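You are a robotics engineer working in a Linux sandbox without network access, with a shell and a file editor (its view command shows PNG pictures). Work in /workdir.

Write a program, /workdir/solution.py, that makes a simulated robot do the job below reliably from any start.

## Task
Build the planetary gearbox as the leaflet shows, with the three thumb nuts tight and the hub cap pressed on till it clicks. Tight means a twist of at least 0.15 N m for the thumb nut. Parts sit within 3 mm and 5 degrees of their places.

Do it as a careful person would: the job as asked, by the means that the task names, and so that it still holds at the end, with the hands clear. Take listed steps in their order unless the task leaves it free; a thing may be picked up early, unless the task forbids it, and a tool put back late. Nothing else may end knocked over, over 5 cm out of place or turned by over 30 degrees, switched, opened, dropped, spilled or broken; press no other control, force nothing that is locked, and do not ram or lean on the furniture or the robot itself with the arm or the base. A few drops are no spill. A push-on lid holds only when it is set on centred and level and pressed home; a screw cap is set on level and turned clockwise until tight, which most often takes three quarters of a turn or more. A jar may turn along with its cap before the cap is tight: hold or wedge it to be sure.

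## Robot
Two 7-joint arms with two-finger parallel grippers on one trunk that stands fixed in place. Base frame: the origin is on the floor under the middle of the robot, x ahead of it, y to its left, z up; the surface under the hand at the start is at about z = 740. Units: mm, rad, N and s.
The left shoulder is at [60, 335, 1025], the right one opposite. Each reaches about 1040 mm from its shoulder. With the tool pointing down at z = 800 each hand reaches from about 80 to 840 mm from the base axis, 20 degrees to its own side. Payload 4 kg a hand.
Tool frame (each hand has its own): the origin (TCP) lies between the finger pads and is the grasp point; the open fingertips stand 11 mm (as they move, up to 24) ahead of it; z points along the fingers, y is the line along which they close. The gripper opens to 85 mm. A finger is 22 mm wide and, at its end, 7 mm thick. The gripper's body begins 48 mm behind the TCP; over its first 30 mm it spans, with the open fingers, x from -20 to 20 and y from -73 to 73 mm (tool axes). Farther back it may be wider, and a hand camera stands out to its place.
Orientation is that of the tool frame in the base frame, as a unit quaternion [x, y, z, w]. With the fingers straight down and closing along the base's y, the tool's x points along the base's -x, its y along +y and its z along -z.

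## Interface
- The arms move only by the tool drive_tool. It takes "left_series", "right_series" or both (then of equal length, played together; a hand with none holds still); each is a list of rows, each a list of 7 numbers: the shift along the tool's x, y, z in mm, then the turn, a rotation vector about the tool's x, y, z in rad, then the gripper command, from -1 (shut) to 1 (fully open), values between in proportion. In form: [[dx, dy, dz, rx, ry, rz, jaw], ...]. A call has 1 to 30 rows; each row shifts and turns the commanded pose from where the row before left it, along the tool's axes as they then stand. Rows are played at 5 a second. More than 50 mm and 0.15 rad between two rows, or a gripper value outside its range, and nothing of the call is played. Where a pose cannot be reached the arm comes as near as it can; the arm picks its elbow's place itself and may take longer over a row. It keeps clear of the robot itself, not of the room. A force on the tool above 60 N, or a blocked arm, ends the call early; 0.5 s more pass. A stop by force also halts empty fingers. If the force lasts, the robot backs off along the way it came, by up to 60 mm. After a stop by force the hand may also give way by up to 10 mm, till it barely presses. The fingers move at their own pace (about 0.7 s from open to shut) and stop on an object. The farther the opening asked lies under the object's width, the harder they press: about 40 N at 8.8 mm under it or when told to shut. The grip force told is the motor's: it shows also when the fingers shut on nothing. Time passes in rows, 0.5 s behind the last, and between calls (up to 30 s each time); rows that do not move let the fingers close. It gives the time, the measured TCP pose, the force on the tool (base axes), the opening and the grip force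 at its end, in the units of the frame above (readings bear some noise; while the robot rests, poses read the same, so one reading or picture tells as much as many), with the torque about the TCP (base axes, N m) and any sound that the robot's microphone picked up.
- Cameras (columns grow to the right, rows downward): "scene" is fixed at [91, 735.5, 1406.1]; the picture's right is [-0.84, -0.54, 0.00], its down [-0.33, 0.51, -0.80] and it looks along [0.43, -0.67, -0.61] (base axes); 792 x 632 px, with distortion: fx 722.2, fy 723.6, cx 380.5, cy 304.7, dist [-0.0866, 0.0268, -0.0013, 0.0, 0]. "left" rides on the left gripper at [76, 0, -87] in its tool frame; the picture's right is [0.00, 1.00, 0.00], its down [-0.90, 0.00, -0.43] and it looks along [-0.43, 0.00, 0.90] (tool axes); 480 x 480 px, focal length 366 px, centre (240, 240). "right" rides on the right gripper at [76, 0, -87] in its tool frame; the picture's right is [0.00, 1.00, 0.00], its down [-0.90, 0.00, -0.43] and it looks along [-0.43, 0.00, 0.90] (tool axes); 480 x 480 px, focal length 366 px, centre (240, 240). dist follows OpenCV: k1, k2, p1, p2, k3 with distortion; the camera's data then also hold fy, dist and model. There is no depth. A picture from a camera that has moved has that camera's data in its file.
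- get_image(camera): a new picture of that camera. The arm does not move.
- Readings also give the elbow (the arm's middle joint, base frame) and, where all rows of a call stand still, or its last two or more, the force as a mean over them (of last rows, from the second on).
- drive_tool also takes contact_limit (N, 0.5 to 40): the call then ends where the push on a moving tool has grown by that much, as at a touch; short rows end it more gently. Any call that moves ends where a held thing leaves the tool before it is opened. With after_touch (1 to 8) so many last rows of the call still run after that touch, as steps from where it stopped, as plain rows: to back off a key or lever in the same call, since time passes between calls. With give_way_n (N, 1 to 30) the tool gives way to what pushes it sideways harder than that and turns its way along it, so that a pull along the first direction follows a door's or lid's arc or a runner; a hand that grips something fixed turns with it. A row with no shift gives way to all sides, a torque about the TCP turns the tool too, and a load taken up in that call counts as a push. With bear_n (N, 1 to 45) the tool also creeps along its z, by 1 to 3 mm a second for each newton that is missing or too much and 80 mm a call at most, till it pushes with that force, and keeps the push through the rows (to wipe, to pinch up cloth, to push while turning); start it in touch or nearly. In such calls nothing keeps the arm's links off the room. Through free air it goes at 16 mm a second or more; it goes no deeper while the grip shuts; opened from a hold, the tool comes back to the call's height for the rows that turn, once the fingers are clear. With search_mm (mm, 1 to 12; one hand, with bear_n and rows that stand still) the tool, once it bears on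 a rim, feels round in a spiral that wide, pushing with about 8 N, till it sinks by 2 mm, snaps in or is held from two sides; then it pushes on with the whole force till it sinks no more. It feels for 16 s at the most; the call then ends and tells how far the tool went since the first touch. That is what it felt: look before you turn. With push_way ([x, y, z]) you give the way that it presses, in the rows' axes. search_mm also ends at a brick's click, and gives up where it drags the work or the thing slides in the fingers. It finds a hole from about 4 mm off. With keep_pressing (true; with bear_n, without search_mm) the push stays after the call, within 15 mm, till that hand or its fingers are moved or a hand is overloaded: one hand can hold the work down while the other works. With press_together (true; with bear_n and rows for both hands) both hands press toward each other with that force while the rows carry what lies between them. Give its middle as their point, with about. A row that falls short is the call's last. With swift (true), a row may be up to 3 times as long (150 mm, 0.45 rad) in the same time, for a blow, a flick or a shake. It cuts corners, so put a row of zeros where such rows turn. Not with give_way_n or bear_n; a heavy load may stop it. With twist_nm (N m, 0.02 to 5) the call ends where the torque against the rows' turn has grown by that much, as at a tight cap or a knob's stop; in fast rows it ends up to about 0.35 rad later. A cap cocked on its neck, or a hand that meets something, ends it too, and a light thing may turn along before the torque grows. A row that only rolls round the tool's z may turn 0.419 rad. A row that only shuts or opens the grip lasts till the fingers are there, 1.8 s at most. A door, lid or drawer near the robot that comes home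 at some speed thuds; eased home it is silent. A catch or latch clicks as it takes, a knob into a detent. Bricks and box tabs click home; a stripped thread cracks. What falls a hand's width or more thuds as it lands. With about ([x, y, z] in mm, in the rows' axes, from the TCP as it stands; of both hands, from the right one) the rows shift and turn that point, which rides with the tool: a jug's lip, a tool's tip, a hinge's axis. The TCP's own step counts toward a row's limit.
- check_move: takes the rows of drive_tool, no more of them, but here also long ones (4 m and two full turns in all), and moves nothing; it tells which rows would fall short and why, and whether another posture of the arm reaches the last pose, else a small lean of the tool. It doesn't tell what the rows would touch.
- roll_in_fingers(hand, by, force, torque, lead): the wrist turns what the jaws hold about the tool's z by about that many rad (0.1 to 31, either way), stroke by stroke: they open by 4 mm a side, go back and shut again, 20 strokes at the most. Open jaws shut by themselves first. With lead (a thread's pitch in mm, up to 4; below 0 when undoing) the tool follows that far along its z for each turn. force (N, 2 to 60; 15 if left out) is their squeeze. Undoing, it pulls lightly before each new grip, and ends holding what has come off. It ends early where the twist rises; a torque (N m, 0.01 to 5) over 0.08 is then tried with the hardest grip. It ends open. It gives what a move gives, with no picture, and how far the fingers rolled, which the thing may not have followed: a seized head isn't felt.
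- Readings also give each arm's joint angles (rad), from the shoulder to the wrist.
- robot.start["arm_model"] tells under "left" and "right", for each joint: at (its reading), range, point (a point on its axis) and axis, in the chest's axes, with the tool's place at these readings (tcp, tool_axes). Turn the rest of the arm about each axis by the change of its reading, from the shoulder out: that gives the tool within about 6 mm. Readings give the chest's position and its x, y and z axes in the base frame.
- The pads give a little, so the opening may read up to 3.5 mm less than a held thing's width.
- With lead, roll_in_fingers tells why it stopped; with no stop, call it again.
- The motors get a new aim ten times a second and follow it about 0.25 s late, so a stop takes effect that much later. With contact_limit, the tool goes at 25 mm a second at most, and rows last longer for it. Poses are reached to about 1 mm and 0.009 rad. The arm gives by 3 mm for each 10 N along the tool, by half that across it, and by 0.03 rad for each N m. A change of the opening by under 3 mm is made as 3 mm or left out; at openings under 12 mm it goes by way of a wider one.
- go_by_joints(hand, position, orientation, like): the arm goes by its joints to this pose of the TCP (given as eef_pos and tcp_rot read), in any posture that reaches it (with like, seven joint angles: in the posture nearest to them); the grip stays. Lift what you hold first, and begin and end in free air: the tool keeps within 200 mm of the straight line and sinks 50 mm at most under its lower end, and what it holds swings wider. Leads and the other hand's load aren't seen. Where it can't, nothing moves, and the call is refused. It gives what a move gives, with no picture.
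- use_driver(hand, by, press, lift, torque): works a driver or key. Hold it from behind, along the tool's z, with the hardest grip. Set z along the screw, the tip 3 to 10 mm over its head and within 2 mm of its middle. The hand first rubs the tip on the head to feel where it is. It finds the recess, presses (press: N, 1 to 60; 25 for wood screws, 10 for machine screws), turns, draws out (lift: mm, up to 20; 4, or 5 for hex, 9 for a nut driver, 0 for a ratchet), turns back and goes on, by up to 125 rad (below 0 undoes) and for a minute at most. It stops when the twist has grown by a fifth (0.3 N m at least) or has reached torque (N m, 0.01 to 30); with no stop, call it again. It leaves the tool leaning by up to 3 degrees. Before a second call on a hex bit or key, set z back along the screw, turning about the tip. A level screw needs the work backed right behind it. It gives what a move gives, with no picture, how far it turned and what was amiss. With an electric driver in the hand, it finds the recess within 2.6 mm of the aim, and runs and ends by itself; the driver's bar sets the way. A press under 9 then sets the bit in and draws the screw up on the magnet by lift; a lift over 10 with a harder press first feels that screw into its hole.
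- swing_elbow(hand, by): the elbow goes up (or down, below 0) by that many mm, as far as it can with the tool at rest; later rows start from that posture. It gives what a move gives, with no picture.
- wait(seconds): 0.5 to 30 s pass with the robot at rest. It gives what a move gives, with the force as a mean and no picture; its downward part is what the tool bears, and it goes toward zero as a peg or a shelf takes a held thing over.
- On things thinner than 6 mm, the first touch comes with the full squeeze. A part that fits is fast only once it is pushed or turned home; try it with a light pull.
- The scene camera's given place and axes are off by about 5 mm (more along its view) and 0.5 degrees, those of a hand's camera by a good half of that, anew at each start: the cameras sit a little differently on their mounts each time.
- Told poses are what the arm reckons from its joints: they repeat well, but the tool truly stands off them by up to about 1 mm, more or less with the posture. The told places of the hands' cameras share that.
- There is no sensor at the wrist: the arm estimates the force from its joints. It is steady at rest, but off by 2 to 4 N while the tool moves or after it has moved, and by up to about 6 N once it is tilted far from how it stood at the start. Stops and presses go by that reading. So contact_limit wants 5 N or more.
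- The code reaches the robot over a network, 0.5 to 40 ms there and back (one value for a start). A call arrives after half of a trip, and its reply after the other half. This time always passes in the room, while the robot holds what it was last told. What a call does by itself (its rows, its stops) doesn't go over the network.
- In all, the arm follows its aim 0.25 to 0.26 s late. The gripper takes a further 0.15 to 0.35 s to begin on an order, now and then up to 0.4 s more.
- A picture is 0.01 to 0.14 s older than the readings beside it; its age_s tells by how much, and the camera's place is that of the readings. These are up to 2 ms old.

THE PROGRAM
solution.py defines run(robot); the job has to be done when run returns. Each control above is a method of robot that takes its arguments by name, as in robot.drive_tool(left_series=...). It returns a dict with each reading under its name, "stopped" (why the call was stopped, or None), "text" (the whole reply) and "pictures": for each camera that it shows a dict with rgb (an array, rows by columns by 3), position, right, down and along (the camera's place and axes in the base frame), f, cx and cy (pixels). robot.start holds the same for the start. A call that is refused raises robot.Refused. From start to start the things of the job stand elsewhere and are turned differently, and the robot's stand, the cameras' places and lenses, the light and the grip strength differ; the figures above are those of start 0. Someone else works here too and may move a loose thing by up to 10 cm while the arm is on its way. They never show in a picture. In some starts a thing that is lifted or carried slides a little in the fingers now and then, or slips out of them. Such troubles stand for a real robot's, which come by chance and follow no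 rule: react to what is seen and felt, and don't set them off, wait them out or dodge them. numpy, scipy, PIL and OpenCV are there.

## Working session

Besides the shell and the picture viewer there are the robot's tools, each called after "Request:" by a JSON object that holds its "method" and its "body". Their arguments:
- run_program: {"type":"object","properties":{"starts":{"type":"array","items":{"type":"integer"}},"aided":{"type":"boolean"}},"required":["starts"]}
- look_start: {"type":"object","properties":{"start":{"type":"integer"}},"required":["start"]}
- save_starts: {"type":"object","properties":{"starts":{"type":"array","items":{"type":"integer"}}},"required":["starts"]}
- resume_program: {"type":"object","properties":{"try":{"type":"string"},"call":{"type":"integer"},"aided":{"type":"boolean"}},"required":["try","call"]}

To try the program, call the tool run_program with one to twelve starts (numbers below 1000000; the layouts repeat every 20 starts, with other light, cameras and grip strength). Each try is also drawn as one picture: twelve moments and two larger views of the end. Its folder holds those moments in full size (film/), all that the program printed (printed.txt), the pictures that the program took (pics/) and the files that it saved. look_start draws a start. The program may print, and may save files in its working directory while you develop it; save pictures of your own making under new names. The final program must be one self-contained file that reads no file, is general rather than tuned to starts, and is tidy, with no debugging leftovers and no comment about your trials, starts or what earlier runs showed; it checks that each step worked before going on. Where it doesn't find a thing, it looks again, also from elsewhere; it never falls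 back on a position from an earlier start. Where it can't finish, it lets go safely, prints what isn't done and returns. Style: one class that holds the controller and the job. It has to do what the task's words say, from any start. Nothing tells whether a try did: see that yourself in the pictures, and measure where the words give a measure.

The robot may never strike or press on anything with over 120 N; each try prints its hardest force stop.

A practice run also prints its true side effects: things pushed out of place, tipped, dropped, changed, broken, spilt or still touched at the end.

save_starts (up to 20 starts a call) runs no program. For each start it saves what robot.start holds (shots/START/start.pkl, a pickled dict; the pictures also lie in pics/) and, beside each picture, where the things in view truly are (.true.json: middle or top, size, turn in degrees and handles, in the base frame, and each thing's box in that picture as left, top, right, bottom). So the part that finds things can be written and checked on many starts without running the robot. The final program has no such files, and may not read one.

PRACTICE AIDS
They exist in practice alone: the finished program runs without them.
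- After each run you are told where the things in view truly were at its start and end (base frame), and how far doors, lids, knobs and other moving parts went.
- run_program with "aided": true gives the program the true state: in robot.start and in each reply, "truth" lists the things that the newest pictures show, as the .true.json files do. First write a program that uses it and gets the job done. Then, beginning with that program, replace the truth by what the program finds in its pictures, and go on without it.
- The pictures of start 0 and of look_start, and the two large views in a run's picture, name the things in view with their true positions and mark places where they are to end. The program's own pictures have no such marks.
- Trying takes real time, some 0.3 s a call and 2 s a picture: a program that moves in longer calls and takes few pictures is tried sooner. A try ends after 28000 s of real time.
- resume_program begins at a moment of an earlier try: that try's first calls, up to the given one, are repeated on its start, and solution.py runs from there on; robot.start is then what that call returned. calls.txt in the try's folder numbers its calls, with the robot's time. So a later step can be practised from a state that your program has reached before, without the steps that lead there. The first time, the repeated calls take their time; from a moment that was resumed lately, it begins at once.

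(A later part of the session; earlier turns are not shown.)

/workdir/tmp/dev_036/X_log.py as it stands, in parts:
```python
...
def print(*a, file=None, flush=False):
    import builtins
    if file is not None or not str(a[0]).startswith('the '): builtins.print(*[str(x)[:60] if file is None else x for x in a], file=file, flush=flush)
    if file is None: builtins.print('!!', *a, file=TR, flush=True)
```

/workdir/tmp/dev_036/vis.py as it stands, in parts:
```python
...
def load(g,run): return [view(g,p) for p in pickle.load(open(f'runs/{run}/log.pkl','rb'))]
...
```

Request:
{"method": "run_program", "body": {"starts": [27,41,53,40,42,45,46,47]}}

```text
start 27: the program ran to its end; ended at 1799 s after 1259 calls; force stops 0; side effects: none; picture: runs/037_start27/film.png
truly, at the start (base frame, mm): gearbox plate middle [486.0, 84.0, 766.0], turned -92.0 degrees; ball bearing middle [305.0, 440.0, 758.0], turned -90.0 degrees; ball bearing middle [305.0, 380.0, 758.0], turned -90.0 degrees; ball bearing middle [305.0, 320.0, 758.0], turned -90.0 degrees; ball bearing middle [305.0, 260.0, 758.0], turned -90.0 degrees; planet gear middle [278.0, 515.0, 747.0], turned 60.0 degrees; gear spacer middle [466.0, 508.0, 749.0], turned -134.0 degrees; planet gear middle [463.0, 224.0, 756.0], turned -1.0 degrees; gear spacer middle [271.0, 342.0, 758.0], turned -148.0 degrees; planet gear middle [328.0, 168.0, 747.0], turned 136.0 degrees; gear spacer middle [479.0, 351.0, 758.0], turned 92.0 degrees; sun gear middle [549.0, 507.0, 752.0], turned 34.0 degrees; ring gear middle [463.0, -90.0, 756.0], turned 83.0 degrees; spider plate middle [502.0, -256.0, 758.0], turned -71.0 degrees; hand wheel middle [391.0, -220.0, 772.0], turned 22.0 degrees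; thumb nut middle [326.0, -86.0, 756.0], turned -50.0 degrees
truly, at the end (base frame, mm): gearbox plate middle [485.0, 89.0, 766.0], turned -95.0 degrees; planet gear middle [470.0, 122.0, 757.0], turned 69.0 degrees; gear spacer middle [470.0, 122.0, 766.0], turned -110.0 degrees; planet gear middle [464.0, 60.0, 757.0], turned -51.0 degrees; planet gear middle [520.0, 86.0, 757.0], turned -141.0 degrees; sun gear middle [485.0, 90.0, 762.0], turned 27.0 degrees; ring gear middle [485.0, 90.0, 757.0], turned 135.0 degrees; spider plate middle [494.0, 89.0, 779.0], turned -95.0 degrees; hand wheel middle [485.0, 90.0, 787.0], turned 27.0 degrees; thumb nut middle [470.0, 122.0, 790.0], turned 112.0 degrees; thumb nut middle [521.0, 86.0, 790.0], turned -100.0 degrees; thumb nut middle [464.0, 60.0, 790.0], turned -15.0 degrees; hub cap middle [485.0, 90.0, 815.0], turned 56.0 degrees; parts board middle [415.0, -177.0, 756.0], turned -91.0 degrees; parts board middle [410.0, 350.0, 750.0], turned -90.0 degrees; leaflet middle [738.0, 197.0, 873.0], turned -89.0 degrees
The gearbox is built.

start 41: the program ran to its end; ended at 1521 s after 1126 calls; force stops 0; side effects: none; picture: runs/037_start41/film.png
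truly, at the start (base frame, mm): gearbox plate middle [607.0, 94.0, 766.0], turned -86.0 degrees; ball bearing middle [455.0, 440.0, 758.0], turned -90.0 degrees; ball bearing middle [455.0, 380.0, 758.0], turned -90.0 degrees; ball bearing middle [455.0, 320.0, 758.0], turned -90.0 degrees; ball bearing middle [455.0, 260.0, 758.0], turned -90.0 degrees; planet gear middle [509.0, 420.0, 756.0], turned 163.0 degrees; gear spacer middle [550.0, 482.0, 758.0], turned 54.0 degrees; planet gear middle [571.0, 298.0, 756.0], turned 117.0 degrees; gear spacer middle [600.0, 237.0, 758.0], turned 12.0 degrees; planet gear middle [516.0, 226.0, 756.0], turned -170.0 degrees; gear spacer middle [621.0, 305.0, 758.0], turned 151.0 degrees; sun gear middle [667.0, 368.0, 761.0], turned 21.0 degrees; ring gear middle [605.0, -93.0, 756.0], turned -177.0 degrees; spider plate middle [649.0, -257.0, 758.0], turned -70.0 degrees; hand wheel middle [494.0, -334.0, 761.0], turned -163.0 degrees; thumb nut middle [501.0, -79.0, 756.0], turned 28.0 degrees
truly, at the end (base frame, mm): gearbox plate middle [607.0, 94.0, 766.0], turned -86.0 degrees; planet gear middle [592.0, 62.0, 757.0], turned -30.0 degrees; gear spacer middle [592.0, 61.0, 766.0], turned 126.0 degrees; planet gear middle [643.0, 96.0, 757.0], turned 123.0 degrees; gear spacer middle [587.0, 123.0, 766.0], turned 40.0 degrees; planet gear middle [588.0, 123.0, 757.0], turned -152.0 degrees; gear spacer middle [644.0, 96.0, 766.0], turned -117.0 degrees; sun gear middle [608.0, 93.0, 762.0], turned 52.0 degrees; ring gear middle [608.0, 94.0, 757.0], turned 178.0 degrees; spider plate middle [603.0, 101.0, 779.0], turned 34.0 degrees; hand wheel middle [494.0, -334.0, 761.0], turned -163.0 degrees; thumb nut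 middle [476.0, 201.0, 752.0], turned -113.0 degrees; thumb nut middle [410.0, 102.0, 747.0], turned -104.0 degrees; thumb nut middle [482.0, 291.0, 756.0], turned -151.0 degrees; hub cap middle [414.0, -332.0, 748.0], turned 155.0 degrees; parts board middle [559.0, 350.0, 750.0], turned -90.0 degrees
a nut could not be fitted
Not done: a nut is not fitted; a nut is not fitted; a nut is

start 53: the program ran to its end; ended at 2345 s after 1564 calls; force stops 0; side effects: none; picture: runs/037_start53/film.png
truly, at the start (base frame, mm): gearbox plate middle [435.0, 45.0, 766.0], turned -83.0 degrees; ball bearing middle [305.0, 390.0, 758.0], turned -90.0 degrees; ball bearing middle [305.0, 330.0, 758.0], turned -90.0 degrees; ball bearing middle [305.0, 270.0, 758.0], turned -90.0 degrees; ball bearing middle [305.0, 210.0, 758.0], turned -90.0 degrees; planet gear middle [332.0, 447.0, 753.0], turned -144.0 degrees; gear spacer middle [355.0, 338.0, 758.0], turned -14.0 degrees; planet gear middle [259.0, 290.0, 754.0], turned 179.0 degrees; gear spacer middle [478.0, 180.0, 758.0], turned -5.0 degrees; planet gear middle [375.0, 220.0, 756.0], turned -68.0 degrees; gear spacer middle [338.0, 275.0, 758.0], turned 177.0 degrees; sun gear middle [537.0, 421.0, 761.0], turned 0.0 degrees; ring gear middle [421.0, -148.0, 756.0], turned -85.0 degrees; spider plate middle [511.0, -279.0, 758.0], turned -69.0 degrees; hand wheel middle [392.0, -260.0, 772.0], turned 9.0 degrees; thumb nut middle [256.0, -129.0, 747.0], turned -136.0 degrees
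truly, at the end (base frame, mm): gearbox plate middle [437.0, 47.0, 766.0], turned -86.0 degrees; planet gear middle [421.0, 15.0, 757.0], turned -93.0 degrees; planet gear middle [417.0, 76.0, 757.0], turned 177.0 degrees; gear spacer middle [473.0, 49.0, 766.0], turned -93.0 degrees; planet gear middle [473.0, 50.0, 757.0], turned 146.0 degrees; gear spacer middle [417.0, 77.0, 766.0], turned -153.0 degrees; sun gear middle [437.0, 47.0, 762.0], turned -3.0 degrees; ring gear middle [437.0, 47.0, 757.0], turned -123.0 degrees; spider plate middle [446.0, 48.0, 779.0], turned -86.0 degrees; hand wheel middle [437.0, 47.0, 787.0], turned 52.0 degrees; thumb nut middle [473.0, 49.0, 790.0], turned 42.0 degrees; thumb nut middle [421.0, 15.0, 790.0], turned 56.0 degrees; thumb nut middle [417.0, 77.0, 790.0], turned 102.0 degrees; hub cap middle [437.0, 47.0, 814.0], turned 87.0 degrees; parts board middle [410.0, 300.0, 750.0], turned -90.0 degrees; leaflet middle [698.0, 99.0, 873.0], turned -89.0 degrees
The gearbox is built.

start 40: the program ran to its end; ended at 2081 s after 1417 calls; force stops 0; side effects: none; picture: runs/037_start40/film.png
truly, at the start (base frame, mm): gearbox plate middle [608.0, 38.0, 766.0], turned 82.0 degrees; ball bearing middle [405.0, 390.0, 758.0], turned -90.0 degrees; ball bearing middle [405.0, 330.0, 758.0], turned -90.0 degrees; ball bearing middle [405.0, 270.0, 758.0], turned -90.0 degrees; ball bearing middle [405.0, 210.0, 758.0], turned -90.0 degrees; planet gear middle [621.0, 431.0, 756.0], turned -62.0 degrees; gear spacer middle [536.0, 459.0, 749.0], turned 119.0 degrees; planet gear middle [452.0, 282.0, 756.0], turned 9.0 degrees; gear spacer middle [527.0, 201.0, 758.0], turned -127.0 degrees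; planet gear middle [475.0, 220.0, 756.0], turned -68.0 degrees; gear spacer middle [560.0, 261.0, 758.0], turned -104.0 degrees; sun gear middle [451.0, 378.0, 761.0], turned -84.0 degrees; ring gear middle [577.0, -175.0, 756.0], turned -92.0 degrees; spider plate middle [599.0, -307.0, 758.0], turned -70.0 degrees; hand wheel middle [335.0, -321.0, 763.0], turned -144.0 degrees; thumb nut middle [400.0, -88.0, 751.0], turned -65.0 degrees
truly, at the end (base frame, mm): gearbox plate middle [610.0, 41.0, 766.0], turned 80.0 degrees; planet gear middle [623.0, 7.0, 757.0], turned -62.0 degrees; gear spacer middle [634.0, 68.0, 766.0], turned -135.0 degrees; planet gear middle [634.0, 68.0, 757.0], turned -35.0 degrees; planet gear middle [575.0, 48.0, 757.0], turned -3.0 degrees; gear spacer middle [575.0, 47.0, 766.0], turned -48.0 degrees; sun gear middle [611.0, 41.0, 762.0], turned -62.0 degrees; ring gear middle [611.0, 41.0, 757.0], turned -93.0 degrees; spider plate middle [602.0, 43.0, 779.0], turned 80.0 degrees; hand wheel middle [611.0, 42.0, 787.0], turned -124.0 degrees; thumb nut middle [634.0, 68.0, 790.0], turned 87.0 degrees; thumb nut middle [575.0, 47.0, 790.0], turned 108.0 degrees; thumb nut middle [623.0, 7.0, 790.0], turned 2.0 degrees; hub cap middle [611.0, 42.0, 814.0], turned -67.0 degrees; parts board middle [510.0, 300.0, 750.0], turned -90.0 degrees; parts board middle [510.0, -230.0, 756.0], turned -90.0 degrees
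The gearbox is built.

start 42: the program ran to its end; ended at 2208 s after 1504 calls; force stops 0; side effects: none; picture: runs/037_start42/film.png
truly, at the start (base frame, mm): gearbox plate middle [570.0, -104.0, 766.0], turned -93.0 degrees; ball bearing middle [405.0, 240.0, 758.0], turned -90.0 degrees; ball bearing middle [405.0, 180.0, 758.0], turned -90.0 degrees; ball bearing middle [405.0, 120.0, 758.0], turned -90.0 degrees; ball bearing middle [405.0, 60.0, 758.0], turned -90.0 degrees; planet gear middle [584.0, 231.0, 756.0], turned -68.0 degrees; gear spacer middle [624.0, 308.0, 749.0], turned -154.0 degrees; planet gear middle [475.0, 150.0, 756.0], turned -79.0 degrees; gear spacer middle [539.0, 109.0, 758.0], turned -115.0 degrees; planet gear middle [419.0, -52.0, 747.0], turned 137.0 degrees; gear spacer middle [572.0, 47.0, 758.0], turned -118.0 degrees; sun gear middle [532.0, 309.0, 752.0], turned 89.0 degrees; ring gear middle [529.0, -295.0, 756.0], turned 164.0 degrees; spider plate middle [599.0, -457.0, 758.0], turned -70.0 degrees; hand wheel middle [445.0, -543.0, 763.0], turned -170.0 degrees; thumb nut middle [371.0, -264.0, 756.0], turned -59.0 degrees
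truly, at the end (base frame, mm): gearbox plate middle [560.0, -107.0, 766.0], turned -102.0 degrees; ball bearing middle [536.0, -133.0, 753.0], turned -137.0 degrees; planet gear middle [549.0, -72.0, 757.0], turned 29.0 degrees; gear spacer middle [549.0, -73.0, 766.0], turned -128.0 degrees; planet gear middle [595.0, -114.0, 757.0], turned -4.0 degrees; gear spacer middle [536.0, -133.0, 766.0], turned 29.0 degrees; planet gear middle [535.0, -133.0, 757.0], turned -33.0 degrees; gear spacer middle [595.0, -114.0, 766.0], turned 140.0 degrees; sun gear middle [560.0, -106.0, 762.0], turned -7.0 degrees; ring gear middle [560.0, -107.0, 757.0], turned 156.0 degrees; spider plate middle [569.0, -108.0, 779.0], turned -102.0 degrees; hand wheel middle [561.0, -106.0, 787.0], turned 172.0 degrees; thumb nut middle [536.0, -133.0, 790.0], turned -26.0 degrees; thumb nut middle [595.0, -114.0, 790.0], turned 86.0 degrees; thumb nut middle [549.0, -72.0, 790.0], turned -11.0 degrees; hub cap middle [561.0, -106.0, 814.0], turned 99.0 degrees
The gearbox is built.

start 45: the program ran to its end; ended at 1740 s after 1256 calls; force stops 0; side effects: none; picture: runs/037_start45/film.png
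truly, at the start (base frame, mm): gearbox plate middle [561.0, -62.0, 766.0], turned 89.0 degrees; ball bearing middle [355.0, 290.0, 758.0], turned -90.0 degrees; ball bearing middle [355.0, 230.0, 758.0], turned -90.0 degrees; ball bearing middle [355.0, 170.0, 758.0], turned -90.0 degrees; ball bearing middle [355.0, 110.0, 758.0], turned -90.0 degrees; planet gear middle [446.0, 216.0, 756.0], turned 159.0 degrees; gear spacer middle [519.0, 265.0, 758.0], turned 77.0 degrees; planet gear middle [524.0, 71.0, 756.0], turned -168.0 degrees; gear spacer middle [495.0, 210.0, 758.0], turned -90.0 degrees; planet gear middle [395.0, -69.0, 747.0], turned 41.0 degrees; gear spacer middle [587.0, 68.0, 758.0], turned -156.0 degrees; sun gear middle [555.0, 317.0, 761.0], turned 95.0 degrees; ring gear middle [465.0, -234.0, 756.0], turned -6.0 degrees; spider plate middle [549.0, -407.0, 758.0], turned -70.0 degrees; hand wheel middle [343.0, -473.0, 763.0], turned 98.0 degrees; thumb nut middle [306.0, -196.0, 750.0], turned 171.0 degrees
truly, at the end (base frame, mm): gearbox plate middle [554.0, -61.0, 766.0], turned 87.0 degrees; planet gear middle [570.0, -94.0, 757.0], turned 107.0 degrees; gear spacer middle [570.0, -93.0, 766.0], turned 50.0 degrees; planet gear middle [518.0, -60.0, 757.0], turned -100.0 degrees; gear spacer middle [518.0, -60.0, 766.0], turned 24.0 degrees; planet gear middle [573.0, -31.0, 757.0], turned -12.0 degrees; gear spacer middle [573.0, -31.0, 766.0], turned -152.0 degrees; sun gear middle [554.0, -61.0, 762.0], turned 112.0 degrees; ring gear middle [554.0, -62.0, 757.0], turned -21.0 degrees; spider plate middle [559.0, -54.0, 779.0], turned -34.0 degrees; hand wheel middle [554.0, -61.0, 787.0], turned 171.0 degrees; thumb nut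 middle [574.0, -31.0, 790.0], turned -166.0 degrees; thumb nut middle [518.0, -59.0, 790.0], turned -2.0 degrees; hub cap middle [554.0, -61.0, 815.0], turned -126.0 degrees; parts board middle [460.0, -330.0, 756.0], turned -90.0 degrees; parts board middle [460.0, 200.0, 750.0], turned -90.0 degrees
The gearbox is built.

start 46: the program ran to its end; ended at 1832 s after 1282 calls; force stops 0; side effects: none; picture: runs/037_start46/film.png
truly, at the start (base frame, mm): gearbox plate middle [522.0, -5.0, 766.0], turned -80.0 degrees; ball bearing middle [333.0, 344.0, 758.0], turned -92.0 degrees; ball bearing middle [331.0, 284.0, 758.0], turned -92.0 degrees; ball bearing middle [329.0, 224.0, 758.0], turned -92.0 degrees; ball bearing middle [327.0, 164.0, 758.0], turned -92.0 degrees; planet gear middle [547.0, 375.0, 756.0], turned 11.0 degrees; gear spacer middle [580.0, 293.0, 758.0], turned 11.0 degrees; planet gear middle [392.0, 259.0, 756.0], turned -163.0 degrees; gear spacer middle [447.0, 224.0, 758.0], turned 117.0 degrees; planet gear middle [380.0, -47.0, 747.0], turned 45.0 degrees; gear spacer middle [477.0, 121.0, 758.0], turned -6.0 degrees; sun gear middle [441.0, 344.0, 761.0], turned 112.0 degrees; ring gear middle [530.0, -202.0, 756.0], turned 152.0 degrees; spider plate middle [549.0, -357.0, 758.0], turned -70.0 degrees; hand wheel middle [331.0, -449.0, 763.0], turned 140.0 degrees; thumb nut middle [350.0, -180.0, 756.0], turned -90.0 degrees
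truly, at the end (base frame, mm): gearbox plate middle [520.0, -8.0, 766.0], turned -83.0 degrees; planet gear middle [556.0, -4.0, 757.0], turned -58.0 degrees; gear spacer middle [506.0, -41.0, 766.0], turned -12.0 degrees; planet gear middle [506.0, -41.0, 757.0], turned -179.0 degrees; gear spacer middle [499.0, 21.0, 766.0], turned 114.0 degrees; planet gear middle [499.0, 21.0, 757.0], turned 93.0 degrees; gear spacer middle [556.0, -4.0, 766.0], turned -91.0 degrees; sun gear middle [521.0, -8.0, 762.0], turned 115.0 degrees; ring gear middle [520.0, -8.0, 757.0], turned 100.0 degrees; spider plate middle [529.0, -7.0, 779.0], turned -83.0 degrees; hand wheel middle [521.0, -7.0, 787.0], turned 175.0 degrees; thumb nut middle [506.0, -41.0, 790.0], turned -147.0 degrees; thumb nut middle [556.0, -4.0, 790.0], turned -148.0 degrees; thumb nut middle [499.0, 21.0, 790.0], turned 54.0 degrees; hub cap middle [521.0, -7.0, 814.0], turned -116.0 degrees; parts board middle [434.0, 250.0, 750.0], turned -92.0 degrees
The gearbox is built.

start 47: the program ran to its end; ended at 2084 s after 1414 calls; force stops 0; side effects: none; picture: runs/037_start47/film.png
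truly, at the start (base frame, mm): gearbox plate middle [486.0, 84.0, 766.0], turned -92.0 degrees; ball bearing middle [305.0, 440.0, 758.0], turned -90.0 degrees; ball bearing middle [305.0, 380.0, 758.0], turned -90.0 degrees; ball bearing middle [305.0, 320.0, 758.0], turned -90.0 degrees; ball bearing middle [305.0, 260.0, 758.0], turned -90.0 degrees; planet gear middle [278.0, 515.0, 747.0], turned 60.0 degrees; gear spacer middle [466.0, 508.0, 749.0], turned -134.0 degrees; planet gear middle [463.0, 224.0, 756.0], turned -1.0 degrees; gear spacer middle [271.0, 342.0, 758.0], turned -148.0 degrees; planet gear middle [328.0, 168.0, 747.0], turned 136.0 degrees; gear spacer middle [479.0, 351.0, 758.0], turned 92.0 degrees; sun gear middle [549.0, 507.0, 752.0], turned 34.0 degrees; ring gear middle [463.0, -90.0, 756.0], turned 83.0 degrees; spider plate middle [502.0, -256.0, 758.0], turned -71.0 degrees; hand wheel middle [391.0, -220.0, 772.0], turned 22.0 degrees; thumb nut middle [326.0, -86.0, 756.0], turned -50.0 degrees
truly, at the end (base frame, mm): gearbox plate middle [483.0, 87.0, 766.0], turned -95.0 degrees; planet gear middle [462.0, 58.0, 757.0], turned -20.0 degrees; gear spacer middle [462.0, 58.0, 766.0], turned 169.0 degrees; planet gear middle [467.0, 120.0, 757.0], turned 12.0 degrees; gear spacer middle [518.0, 84.0, 766.0], turned 167.0 degrees; planet gear middle [518.0, 85.0, 757.0], turned -137.0 degrees; gear spacer middle [467.0, 120.0, 766.0], turned 58.0 degrees; sun gear middle [483.0, 87.0, 762.0], turned 24.0 degrees; ring gear middle [482.0, 88.0, 757.0], turned 136.0 degrees; spider plate middle [492.0, 87.0, 779.0], turned -95.0 degrees; hand wheel middle [483.0, 87.0, 787.0], turned 18.0 degrees; thumb nut middle [467.0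, 120.0, 790.0], turned -35.0 degrees; thumb nut middle [519.0, 84.0, 790.0], turned -22.0 degrees; thumb nut middle [463.0, 58.0, 790.0], turned 115.0 degrees; hub cap middle [634.0, 316.0, 751.0], turned -100.0 degrees; parts board middle [415.0, -177.0, 756.0], turned -91.0 degrees
no cap was found
Not done: a cap is not fitted
```

```bash
cd /workdir; cat tmp/f.sh; cat tmp/ld.sh; grep -c DROP runs/037*/trace.txt; sh tmp/ld.sh 037_start41 90 | cut -c1-200
```

```text
#!/bin/sh
# unusual lines of traces
for r in "$@"; do echo "#### $r"; grep -nE 'SLID|STUCK|ABSENT|!!|#[0-9]|short|SHIFT|None$|False|find_plate|survey|run_down|tighten|== end' runs/$r/trace.txt | cut -c1-230; done
#!/bin/sh
# ld.sh RUN lines chars : the last step of a trace
n=$(grep -n '^== [0-9]' runs/$1/trace.txt | tail -1 | cut -d: -f1); echo "#### $1"; tail -n +$n runs/$1/trace.txt | cut -c1-${3:-170} | head -${2:-30}
runs/037_start27/trace.txt:6
runs/037_start40/trace.txt:15
runs/037_start41/trace.txt:11
runs/037_start42/trace.txt:14
runs/037_start45/trace.txt:7
runs/037_start46/trace.txt:7
runs/037_start47/trace.txt:6
runs/037_start53/trace.txt:10
#### 037_start41
== 13 call 825 t1088 real 1869
nut
  inspect v245 [ 406. -138.  756.] [ 406.72 -139.96  742.69] tilt 18 s0.57
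  plan left SHIFT cost 9.4/2.4 open 38 turn [ -6. -13. -47.] in tool [-7.87  0.   28.7 ] to [470. 160. 740.] r[ 0.  0. 30.] turn [-12.   2. -15.] 9s
  pick v246 True w 24.8 grip 30.4
  review v247 ABSENT [ 0.08  0.23 -0.62] tilt 0.8 s0.27 [18, 29, 24, 25]
  fallen v248 None 6s
  inspect v250 [470. 160. 747.] [469.33 161.25 739.89] tilt 0 s0.60
  plan left seats cost 0.0/0.0 open 38 turn [-0.  0.  0.] in tool [-0.   -0.   29.39] 
  pick v251 True w 24.8 grip 31.0
  DROP nut 75 [492.2  152.3  803.93] [ -66.85 -111.21   63.55]
!! the nut is not in the fingers
  review v252 ABSENT [-0.08  0.22 -0.12] tilt 0.3 s0.21 [18, 28, 25, 26]
  fallen v254 [-50.16 -76.12   7.97] tilt 0 s0.69 13s
  plan left seats cost 0.2/0.2 open 38 turn [-0.  0. 60.] in tool [-0.   -0.   29.39] 
  pick v255 True w 24.8 grip 30.7
!! the gearbox is out of reach
  review v256 ABSENT [-0.06  0.19  0.09] tilt 0.2 s0.24 [18, 28, 25, 25]
  fallen v257 None 5s
  inspect v259 [430. 100. 747.] [430.13 100.85 740.11] tilt 0 s0.59
  plan left seats cost 0.0/0.0 open 38 turn [-0.  0.  0.] in tool [-0.   -0.   29.39] 
  pick v260 True w 24.8 grip 30.2
!! the gearbox is out of reach
    #923 t1233 drive_tool {} pos[470.  160.3 826.9] F[ 1.2  1.7 -0.7] w12.9 stop=stopped in row 14 (left hand): the held thing left the tool; the commanded pose is now th
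!! the nut is not in the fingers
  review v261 ABSENT [-0.09 -0.26 -0.04] tilt 0.2 s0.23 [18, 29, 25, 26]
  fallen v262 None 3s
  inspect v263 [613. 131. 749.] None
  inspect v265 [502. -78. 756.] [500.52 -79.22 749.1 ] tilt 0 s0.62
  plan left seats cost 0.9/0.9 open 38 turn [-0. -0. -3.] in tool [-0.   -0.   29.39] 
  pick v266 True w 24.8 grip 30.6
!! the gearbox is out of reach
  review v267 ABSENT [-0.09  0.2  -0.36] tilt 0.4 s0.29 [18, 28, 25, 26]
  fallen v268 None 3s
  inspect v270 [470. 160. 747.] [479.72 153.05 740.05] tilt 0 s0.59
  plan left seats cost 0.1/0.0 open 38 turn [-0.  0. -0.] in tool [-0.   -0.   29.39] 
  pick v271 True w 24.8 grip 30.8
!! the gearbox is out of reach
  review v272 ABSENT [ 0.07  0.26 -0.63] tilt 0.5 s0.29 [18, 29, 24, 26]
  fallen v273 None 5s
  inspect v275 [430.  80. 747.] [429.29  80.8  740.08] tilt 0 s0.57
  plan left seats cost 0.1/0.1 open 38 turn [-0.  0.  1.] in tool [-0.   -0.   29.39] 
  pick v276 True w 24.8 grip 31.2
!! the gearbox is out of reach
  review v277 ABSENT [-0.05  0.28 -0.04] tilt 0.2 s0.23 [18, 28, 25, 26]
  fallen v278 None 3s
  inspect v280 [730. 160. 747.] [730.94 158.79 740.21] tilt 0 s0.56
  plan left seats cost 0.1/0.0 open 38 turn [ 0. -0. -0.] in tool [-0.   -0.   29.39] 
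  pick v281 True w 24.8 grip 30.4
!! the gearbox is out of reach
  review v282 ABSENT [-0.07  0.26 -0.1 ] tilt 0.3 s0.22 [18, 29, 25, 26]
  fallen v283 None 4s
  inspect v285 [490. 100. 747.] [489.85 100.69 740.28] tilt 0 s0.58
  plan left seats cost 0.2/0.2 open 38 turn [-0.  0.  1.] in tool [-0.   -0.   29.39] 
  pick v286 True w 24.8 grip 30.5
    #1068 HEARD thud
    #1068 t1453 drive_tool {} pos[506.9 262.2 928. ] F[1.3 2.1 0. ] w13.3 stop=stopped in row 7 (left hand): the held thing left the tool; the commanded pose is now the m
!! the nut is not in the fingers
  review v287 ABSENT [ 0.03  0.03 -0.15] tilt 0.2 s0.28 [17, 28, 26, 25]
  fallen v288 None 4s
  inspect v290 [507. 262. 749.] None
  inspect v292 [407. -70. 756.] [407.23 -71.53 743.36] tilt 19 s0.67
  plan left SHIFT cost 8.1/1.5 open 38 turn [  4. -14.  40.] in tool [10.87  0.   28.7 ] to [410. 100. 740.] r[  0.   0. -30.] turn [12. -0. -0.] 8s
  pick v293 True w 24.8 grip 30.7
  review v294 ABSENT [ 0.07  0.51 -0.38] tilt 0.3 s0.22 [18, 29, 25, 26]
  fallen v295 None 5s
  inspect v297 [410. 100. 747.] [409.78 101.79 740.09] tilt 0 s0.63
!! a nut could not be fitted
!! Not done: a nut is not fitted; a nut is not fitted; a nut is not fitted; a wheel is not fitted; a cap is not fitted
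== end call 1112 t1521 real 2567
```

```bash
cd /workdir && sh tmp/ld.sh 037_start47 60 | cut -c1-200
```

```text
#### 037_start47
== 17 call 1232 t1813 real 3418
cap
  inspect v316 [ 236. -316.  756.] [ 233.93 -315.95  740.05] tilt 0 s0.61
  plan right SHIFT cost 9.2/1.2 open 35 turn [-22.  13. -60.] in tool [ 9.76  0.   27.57] to [ 630. -100.  740.] r[ 0.  0. 60.] turn [-24.   0.  -0.] 4s
  pick v317 True w 22.1 grip 30.7
  review v318 ABSENT [-0.02  0.   -0.29] tilt 0.2 s0.08 [27, 18, 17, 14]
  fallen v319 None 7s
  inspect v321 [ 630. -100.  748.] [ 629.62 -100.52  740.2 ] tilt 0 s0.61
  plan right seats cost 0.9/0.0 open 35 turn [-0.  0. -0.] in tool [ 0.    0.   30.62] 
  pick v322 True w 22.1 grip 30.9
  DROP cap 75 [580.51 -38.49 821.61] [117.51 107.49  81.67]
    #1274 HEARD thud
!! the cap is not in the fingers
  review v323 ABSENT [ 0.01 -0.05 -0.25] tilt 0.3 s0.09 [27, 18, 17, 14]
  fallen v324 None 8s
  inspect v325 [535.  21. 749.] None
  inspect v326 [ 493. -258.  756.] None
  survey right v330 21
  inspect v331 [ 493. -258.  756.] None
  inspect v333 [652. -16. 756.] None
  inspect v334 [ 303. -260.  756.] None
  survey left v338 19
  inspect v339 [ 377. -274.  756.] None
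  inspect v341 [643. -17. 756.] None
  survey right v345 18
  inspect v346 [ 492. -258.  756.] None
  inspect v347 [ 304. -260.  756.] None
  inspect v348 [ 380. -274.  756.] None
  inspect v349 [ 377. -256.  756.] None
  survey left v353 17
  survey right v357 22
  inspect v358 [ 493. -258.  756.] None
  inspect v360 [656. -17. 756.] None
  inspect v361 [ 304. -261.  756.] None
  inspect v362 [ 374. -274.  756.] None
  inspect v363 [ 381. -257.  756.] None
  inspect v365 [628. 316. 756.] None
  inspect v366 [310. 258. 756.] None
  survey left v370 25
  inspect v372 [651. -18. 756.] None
  inspect v373 [306. 379. 756.] None
  inspect v374 [666. 408. 756.] None
  inspect v376 [628. 316. 756.] None
!! no cap was found
!! Not done: a cap is not fitted
== end call 1412 t2084 real 3811
```

```bash
cd /workdir && cat dev/vis.py | head -100; cat tmp/sv.py; cat > tmp/t60.py <<'E'
import pickle, numpy as np
np.set_printoptions(suppress=True, linewidth=200, precision=1)
from scipy.spatial.transform import Rotation as R
import sys
L=pickle.load(open(f'/workdir/runs/{sys.argv[1]}/log.pkl','rb'))
for n,name,kw,out in L['calls']:
    if int(sys.argv[2])<=n<=int(sys.argv[3]):
        h = kw.get('hand') or ('left' if 'left_series' in kw else 'right')
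        rows=kw.get(h+'_series')
        if name=='check_move': print(n,name,out['text'][:100]); continue
        print(n,name,h,len(rows) if rows else '',np.array(out[h+'_eef_pos']),np.degrees(R.from_quat(out[h+'_tcp_rot']).as_euler('xyz')),'q',np.degrees(out[h+'_joint angles']).round(),'el',np.round(out[h+'_elbow']),out['stopped'] or '', out['text'][:140].split('\n')[0] if 'reach' in out['text'] else '')
E
grep -n "v255\|v256" runs/037_start41/trace.txt; python3 - <<'E'
import pickle
L=pickle.load(open('/workdir/runs/037_start41/log.pkl','rb'))
print([ (i,L['log'][i]['call']) for i in range(250,262)])
E
```

```text
import sys,pickle,numpy as np,cv2,glob
np.set_printoptions(suppress=True,linewidth=200,precision=2)
import os; os.chdir('/workdir')
src=''.join(open(f).read() for f in ['dev/a_head.py','dev/a_const.py']+sorted(glob.glob('dev/[b-y]_*.py')))
open('tmp/built.py','w').write(src); sys.path.insert(0,'/workdir/tmp')
from built import *
import built
G=GearboxBuilder
def blank():
    g=G.__new__(G); g.models={n:G.model(s) for n,s in SHAPES.items()}
    g.nominal=G.pose(CAMERA_PLACE,Rotation.from_matrix(CAMERA_AXES).as_matrix()); g.mount={h:g.nominal.copy() for h in ('left','right')}; g.wood={}; g.random=np.random.default_rng(0); g.nominal_mount=g.nominal; g.built=[]; g.plate=None; g.held=None; g.boards=[]; g.ground=np.full(MAP_SIZE,TABLE,np.float32); g.clutter=g.ground.copy(); g.table_ends=dict.fromkeys(SIDE,np.inf); g.top_of_table=np.ones(MAP_SIZE,bool)
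    return g
def view(g,p):
    R=Rotation.from_matrix(np.array([p['right'],p['down'],p['along']]).T).as_matrix()@g.nominal[:3,:3].T
    v=g.make_view(p['hand'],p,G.pose(p['tcp'][0],R),p['width']); v.rgb=p['rgb']; v.tag=p['tag']; return v
def load(g,run): return [view(g,p) for p in pickle.load(open(f'runs/{run}/log.pkl','rb'))]
def draw(g,v,items,size=400,half=None,others=(),dots=True):
    n,P=items[0]; m=g.models[n]; c=g.project(v,g.carry(P,m.middle))
    if half is None:
        half=np.abs(g.project(v,g.carry(P,np.vstack(m.hulls)))-c).max()*1.25
    s=size/2/half; A=np.array([[s,0,size/2-s*c[0]],[0,s,size/2-s*c[1]]])
    im=cv2.warpAffine(v.rgb,A,(size,size),flags=cv2.INTER_CUBIC)
    for n,P in items if dots else []:
        pts,w=g.visible_edges(g.models[n],P,v,others)
        for q in g.project(v,g.carry(P,pts)):
            q=A@[q[0],q[1],1]; cv2.circle(im,(int(round(q[0]*8)),int(round(q[1]*8))),6,(255,0,255),-1,cv2.LINE_AA,3)
    return im
def label(im,t):
    cv2.putText(im,t,(2,12),0,.42,(0,0,0),3); cv2.putText(im,t,(2,12),0,.42,(255,255,255),1); return im
def show(ims,cols,out='tmp/a.png'):
    ims=list(ims)
    while len(ims)%cols: ims.append(ims[0]*0)
    cv2.imwrite(out,np.vstack([np.hstack(ims[i:i+cols]) for i in range(0,len(ims),cols)])[:,:,::-1])
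def refine(g,name,data,slack=(3,3,3,.05,.05,.1),fix=(),iters=4,reach=1.2):
    """data: list of (views,pose). prints dr,dz per rim (joint least squares)."""
    m=g.models[name]; sh=m.shape
    rims=[Rim(z,o,s.x,s.y) for s in sh.solids for o in (s.outer,) for z,k in ((s.foot,'f'),(s.top,'t')) if o and k in s.edges]+list(sh.rims)
    keys=[]; ids=[]
    for r in rims:
        k=(round(r.z,2),round(float(np.linalg.norm(g.polygon(r.outline),axis=1).max()),2))
        if k not in keys: keys.append(k)
        ids+=[keys.index(k)]*len(g.along_outline(r.outline,sh.gap)[0])
    ids=np.array(ids); K=len(keys); base=m.points.copy(); nrm=np.c_[m.ways[:,1],-m.ways[:,0],0*m.ways[:,0]]; x=np.zeros(2*K)
    vis=[]
    for views,P in data:
        vv=[]
        for v in views:
            pts,_=g.visible_edges(m,P,v,()); S=set(map(tuple,pts)); vv.append(np.array([tuple(p) in S for p in base]))
        vis.append(vv)
    poses=[P for _,P in data]
    for it in range(iters):
        H=np.eye(2*K)/1.0**2; b=-x/1.0**2; sup=np.zeros(K); cnt=np.zeros(K); sol=[]
        for k,c in fix: H[2*k+c,2*k+c]+=1e6
        pts=base+nrm*x[2*ids,None]+np.outer(x[2*ids+1],UP)
        for (views,_),P,vv in zip(data,poses,vis):
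            A=[];B=[];e=[];w=[]
            for v,s in zip(views,vv):
                if not s.any(): continue
                W=g.carry(P,pts[s]); cam=g.camera(v); px,ac,miss,wt=g.match_edges(v,W,m.ways[s]@P[:3,:3].T,reach)
                pull=np.c_[ac,-((px-v.centre)*ac).sum(1)/v.focal]@cam[:3,:3].T*(v.focal/((W-cam[:3,3])@cam[:3,2]))[:,None]
                A.append(np.c_[pull,np.cross(W-P[:3,3],pull)]); Bi=np.zeros((len(W),2*K)); i=np.arange(len(W))
                Bi[i,2*ids[s]]=(pull*(nrm[s]@P[:3,:3].T)).sum(1); Bi[i,2*ids[s]+1]=pull@P[:3,2]; B.append(Bi); e.append(miss); w.append(wt)
                np.add.at(sup,ids[s],wt); np.add.at(cnt,ids[s],1)
            A,B,e,w=np.vstack(A),np.vstack(B),np.concatenate(e),np.concatenate(w)
            Hi=np.linalg.inv(A.T*w@A+np.diag(1/np.square(slack))); AB=A.T*w@B
            H+=B.T*w@B-AB.T@Hi@AB; b+=B.T*w@e-AB.T@Hi@(A.T*w@e); sol.append((Hi,A.T*w@e,AB))
        dx=np.linalg.solve(H,b); x+=dx
        for i,(Hi,ae,AB) in enumerate(sol):
            c=Hi@(ae-AB@dx); o=poses[i][:3,3]; poses[i]=g.pose(o+c[:3],c[3:])@g.pose(-o)@poses[i]
    print(name)
    for k,key in enumerate(keys): print(f'  {k}: z {key[0]} -> {key[0]+x[2*k+1]:.2f}   r {key[1]} -> {key[1]+x[2*k]:.2f}   support {sup[k]/max(cnt[k],1):.2f} n {int(cnt[k])}')
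    return poses
def load2(run):
    d=pickle.load(open(f'runs/{run}/log.pkl','rb')); g=blank(); g.mount=d['mount']; g.wood=d['wood']; g.plate=d['plate']; g.boards=d['boards']; g.built=[]; g.d=d
    class Lazy:
        tags=[p['tag'] for p in d['log']]
        def __len__(s): return len(d['log'])
        def __getitem__(s,i):
            if isinstance(i,slice): return [s[k] for k in range(*i.indices(len(s)))]
            p=dict(d['log'][i]); p['rgb']=cv2.imdecode(p['rgb'],1); v=g.make_view(p['hand'],p,p['tool'],p['width']); v.rgb=p['rgb']; v.tag=p['tag']; v.t=p['t']; return v
    return g,Lazy()
def at_view(g,i,key=None):
    """state as at view i; maps from the state with this key (default: that step's)"""
    import zlib
    p=g.d['log'][i]; key=len(p['built']) if key is None else key
    st=pickle.loads(zlib.decompress(g.d['states'][key][1]))
    for k in ('ground','clutter','top_of_table','table_ends','boards','sightings'): setattr(g,k,st[k])
    g.plate=p['plate']; g.built=p['built']
def masked(g,v,colour,c,half=80,size=400):
    s=size/2/half; A=np.array([[s,0,size/2-s*c[0]],[0,s,size/2-s*c[1]]]); im=cv2.warpAffine(v.rgb,A,(size,size),flags=cv2.INTER_CUBIC)
    for b in g.blobs(v,colour):
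        cs=cv2.findContours(cv2.warpAffine(b.filled,A,(size,size),flags=cv2.INTER_NEAREST),cv2.RETR_EXTERNAL,cv2.CHAIN_APPROX_SIMPLE)[0]
        cv2.drawContours(im,cs,-1,(0,255,255) if b.cut else (255,0,255),1)
        q=A@[*b.pixel,1]; cv2.putText(im,f'{b.area:.0f}',(int(q[0]),int(q[1])),0,.4,(0,255,0),1)
    return im
"""sv.py size cols run:i[:u,v,half] ...  show logged views (crops)"""
__import__('sys').path.insert(0,'/workdir/dev')
from vis import *
import sys
size,cols=int(sys.argv[1]),int(sys.argv[2]); L={}; ims=[]; run=None
for a in sys.argv[3:]:
    p=a.split(':')
    if not p[0].isdigit(): run=p.pop(0)
    if run not in L: L[run]=pickle.load(open(f'runs/{run}/log.pkl','rb'))['log']
    im=cv2.imdecode(L[run][int(p[0])]['rgb'],1); u,v,h=map(float,p[1].split(',')) if len(p)>1 else (240,240,240)
    s=size/2/h; ims.append(label(cv2.warpAffine(im,np.array([[s,0,size/2-s*u],[0,s,size/2-s*v]]),(size,size),flags=cv2.INTER_CUBIC),f'{run[4:]} v{p[0]}'))
show(ims,cols,os.environ.get("O","tmp/a.png"))
255:  pick v255 True w 24.8 grip 30.7
257:  review v256 ABSENT [-0.06  0.19  0.09] tilt 0.2 s0.24 [18, 28, 25, 25]
[(250, 858), (251, 862), (252, 872), (253, 874), (254, 877), (255, 881), (256, 899), (257, 902), (258, 905), (259, 907), (260, 911), (261, 928)]
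```

```bash
cd /workdir && python3 tmp/sv.py 480 2 037_start47:364 037_start47:365 037_start47:375 037_start47:376 && echo done
```

```text
done
```

```bash
cd /workdir && python3 tmp/t60.py 037_start41 878 900
```

```text
878 check_move every row is in reach
879 swing_elbow left  [608.6  94.3 882.7] [-179.9   -0.  -141.8] q [ 34.  48.  23.  67. 162. -69. -50.] el [ 323.  159. 1306.]  t: 1161.8
880 drive_tool left 16 [527.7 138.3 814.4] [-179.8    0.3  -29.8] q [  52.   50.   52.   93.  136.  -59. -137.] el [ 268.   77. 1289.]  
882 drive_tool left 7 [527.7 137.5 778.4] [-179.7    0.3  -29.8] q [  51.   54.   49.   94.  133.  -56. -134.] el [ 281.   70. 1271.]  
883 drive_tool left 1 [527.4 137.4 778.9] [180.    0.1 -29.9] q [  51.   53.   49.   95.  132.  -55. -134.] el [ 281.   71. 1272.]  
884 drive_tool left 3 [527.1 137.9 802.9] [180.    0.  -29.9] q [  52.   51.   51.   94.  134.  -58. -135.] el [ 272.   75. 1284.]  
885 swing_elbow left  [527.5 137.4 802.7] [180.    0.  -29.8] q [  33.   43.   17.   93.  164.  -46. -159.] el [ 305.  178. 1331.]  t: 1171.8
886 drive_tool left 11 [607.8 106.9 835.8] [-179.6    0.2   14.7] q [  54.   80.   98.   72.   98. -100. -175.] el [ 316.    4. 1095.]  t: 1174.4
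887 drive_tool left 3 [607.4 108.6 880.9] [179.7   0.   14.7] q [  52.   80.  107.   69.   94. -109. -175.] el [ 325.   11. 1094.]  t: 1175.6
888 drive_tool left 13 [ 399.9  389.9 1001.2] [-179.9    0.2  -90. ] q [ 54.  32.  96. 108. 148. -78. -39.] el [ 202.  155. 1380.]  
889 drive_tool left 1 [ 400.4  389.6 1001.2] [-180.     0.3  -89.8] q [ 54.  32.  96. 108. 148. -78. -39.] el [ 202.  154. 1380.]  
890 drive_tool left 16 [611.6 133.1 855.4] [-179.9    0.5   18.2] q [  51.   79.  101.   72.   97. -104. -175.] el [ 330.   15. 1096.]  t: 1183.0
891 drive_tool left 1 [611.7 133.  856.2] [179.9   0.4  18.1] q [  51.   79.  101.   72.   97. -104. -175.] el [ 330.   15. 1097.]  
892 swing_elbow left  [611.7 133.  856.1] [179.9   0.4  18.1] q [  51.   79.  101.   72.   97. -104. -175.] el [ 330.   15. 1097.]  t: 1184.6
893 drive_tool left 17 [429.8 101.5 790.3] [-179.9    0.2  -90.2] q [ 77.  76.  93. 109. 104. -88. -57.] el [ 164.  -67. 1118.]  
894 drive_tool left 10 [430.3 101.1 771. ] [-179.9    0.2  -90.2] q [ 77.  78.  90. 110. 102. -86. -57.] el [ 166.  -69. 1108.] stopped in row 10 (left hand): the force on the tool changed by as much as was asked; the commanded pose now lies on the row's line, as far along as the tool got 
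895 drive_tool left 1 [430.3 101.1 771. ] [-179.9    0.2  -90.2] q [ 77.  78.  90. 110. 102. -86. -57.] el [ 166.  -69. 1108.]  
896 drive_tool left 3 [429.9 100.8 807.5] [-179.8    0.1  -90.2] q [ 77.  74.  94. 109. 106. -88. -58.] el [ 161.  -64. 1133.]  
897 swing_elbow left  [429.9 101.  807.2] [-179.8    0.2  -90. ] q [ 50.  37.  27. 108. 155. -40. -99.] el [ 230.  136. 1357.]  t: 1196.4
898 drive_tool left 7 [643.4  85.9 879.1] [-179.9    0.2  -90.2] q [ 35.  54.  31.  56. 154. -76. -99.] el [ 343.  137. 1269.]  
900 swing_elbow left  [643.2  84.5 879.6] [-179.8    0.1  -90.1] q [  33.   53.   26.   56.  159.  -74. -101.] el [ 347.  149. 1274.]  t: 1199.7
```

View /workdir/tmp/a.png

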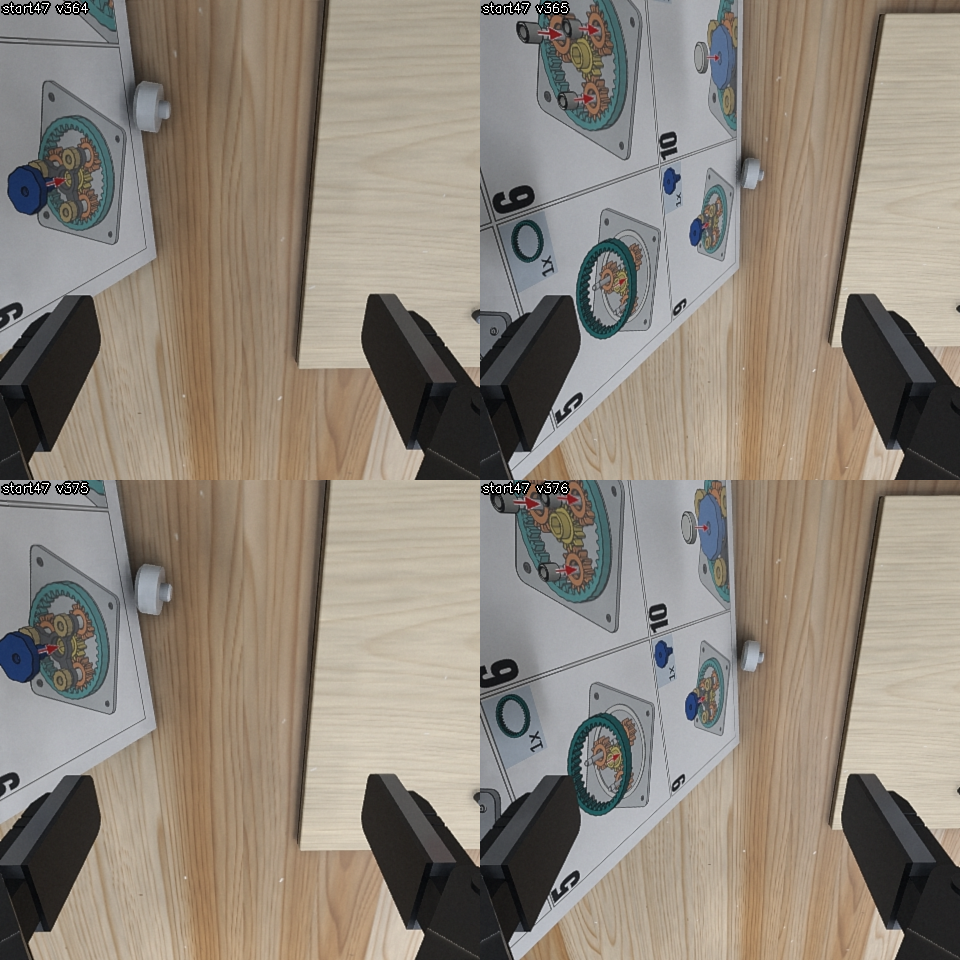

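```bash
cd /workdir && cat > tmp/t61.py <<'E'
import pickle, numpy as np, glob, sys
np.set_printoptions(suppress=True, linewidth=200, precision=0)
for f in sorted(glob.glob('/workdir/runs/03[3467]*/log.pkl')+glob.glob('/workdir/runs/02[68]*/log.pkl')):
    L=pickle.load(open(f,'rb'))
    out=[]
    for h in ('left','right'):
        st=None
        for n,name,kw,o in L['calls']:
            if h+'_joint angles' not in o: continue
            q=np.degrees(o[h+'_joint angles']); s=(q[5]>0, q[1]>-25)
            if s!=st and (st is not None or s!=(True,True)): out.append(f'{h} #{n} {name} {q.round()}')
            st=s
    g=[n for n,name,kw,o in L['calls'] if name=='go_by_joints']
    print(f.split('/')[-2], 'gbj', g, *out[:4], sep='\n    ' if out else ' ')
E
python3 tmp/t61.py
```

```text
026_start1 gbj [2, 4]
026_start10 gbj [2, 4]
026_start17 gbj [2, 4]
026_start4 gbj [2, 4]
026_start6 gbj [2, 4]
026_start9 gbj [2, 4]
028_start22 gbj [2, 4]
028_start24 gbj [2, 4]
028_start30 gbj [2, 4]
028_start36 gbj [2, 4]
028_start38 gbj [2, 4]
028_start39
    gbj
    [2, 4]
    left #1 drive_tool [134. -46.  80.  92.  45.  96. 128.]
    left #2 go_by_joints [ -9.   8.   1. 107.  -0.  65. 100.]
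033_start0 gbj [2, 4]
033_start25 gbj [2, 4]
033_start27 gbj [2, 4]
033_start31 gbj [2, 4]
033_start34 gbj [2, 4]
033_start35 gbj [2, 4]
033_start6 gbj [2, 4]
033_start9 gbj [2, 4]
034_start27 gbj [2, 4]
034_start41
    gbj
    [2, 4]
    left #1 drive_tool [138. -45.  81.  89.  45.  97. 127.]
    left #2 go_by_joints [ -7.   8.   4. 107.  -1.  65. 101.]
034_start43
    gbj
    [2, 4]
    left #472 drive_tool [-19.  79. -60. 119. -10.  -7. 100.]
034_start44
    gbj
    [2, 4, 512, 860, 880, 884, 894, 898]
    left #492 drive_tool [  92.   60.   39.  117. -109.  -24.   20.]
    left #512 go_by_joints [-12.   8.  -2. 107.   0.  65. 100.]
034_start48 gbj [2, 4]
034_start50 gbj [2, 4]
034_start53 gbj [2, 4]
034_start57 gbj [2, 4]
036_start16 gbj [2, 4]
036_start18 gbj [2, 4]
036_start19 gbj [2, 4]
036_start21 gbj [2, 4]
036_start23 gbj [2, 4]
036_start33 gbj [2, 4]
036_start37 gbj [2, 4, 390]
036_start9 gbj [2, 4]
037_start27
    gbj
    [2, 4]
    left #484 drive_tool [-21.  49. -46. 134.  16.  -0.  63.]
    left #487 drive_tool [-27.  49. -49. 135.  18.   2.  63.]
    left #945 drive_tool [-34.  67. -51. 134. -38.  -1. 129.]
    left #947 drive_tool [-34.  61. -52. 135. -39.   3. 127.]
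037_start40
    gbj
    [2, 4]
    left #631 drive_tool [-47.  63. -58. 129. -26. -28.  91.]
    left #637 drive_tool [ 35.  65. -32.  75.  58.  90.  22.]
    left #843 drive_tool [-37.  66. -51. 135. -30.  -2. 126.]
    left #845 drive_tool [-37.  61. -52. 135. -31.   2. 123.]
037_start41
    gbj
    [2, 4]
    left #1 drive_tool [138. -45.  81.  89.  45.  97. 127.]
    left #2 go_by_joints [ -6.   8.   4. 107.  -0.  65. 101.]
    left #446 drive_tool [-43.  72. -58. 132. -18. -10. 109.]
    left #751 drive_tool [ 47.  47.  27. 140. 163.  43. -34.]
037_start42
    gbj
    [2, 4, 814]
    left #801 drive_tool [ 68.  56.  24. 123. -56. -38. -11.]
    left #807 drive_tool [ 72.  69.  33.  51. -10.  92.  41.]
    right #389 drive_tool [-38.  68. -59. 133. -41.  -8. 129.]
037_start45
    gbj
    [2, 4, 488]
    left #475 drive_tool [ 58.  56. -19. 125. -55. -67.  16.]
    left #488 go_by_joints [ -5.   8.   5. 107.  -1.  65. 101.]
    right #884 drive_tool [-43.  82. -60. 136.  -9. -22. 104.]
037_start46
    gbj
    [2, 4]
    right #880 drive_tool [-41.  78. -57. 130. -34.   0. 136.]
    right #883 drive_tool [-45.  76. -53. 130. -30.   6. 136.]
    right #1046 drive_tool [-37.  65. -57. 131. -15. -16.  92.]
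037_start47
    gbj
    [2, 4, 791, 811]
    left #435 drive_tool [-42.  79. -56. 131. -33.  -4. 128.]
037_start53 gbj [2, 4, 727]
```

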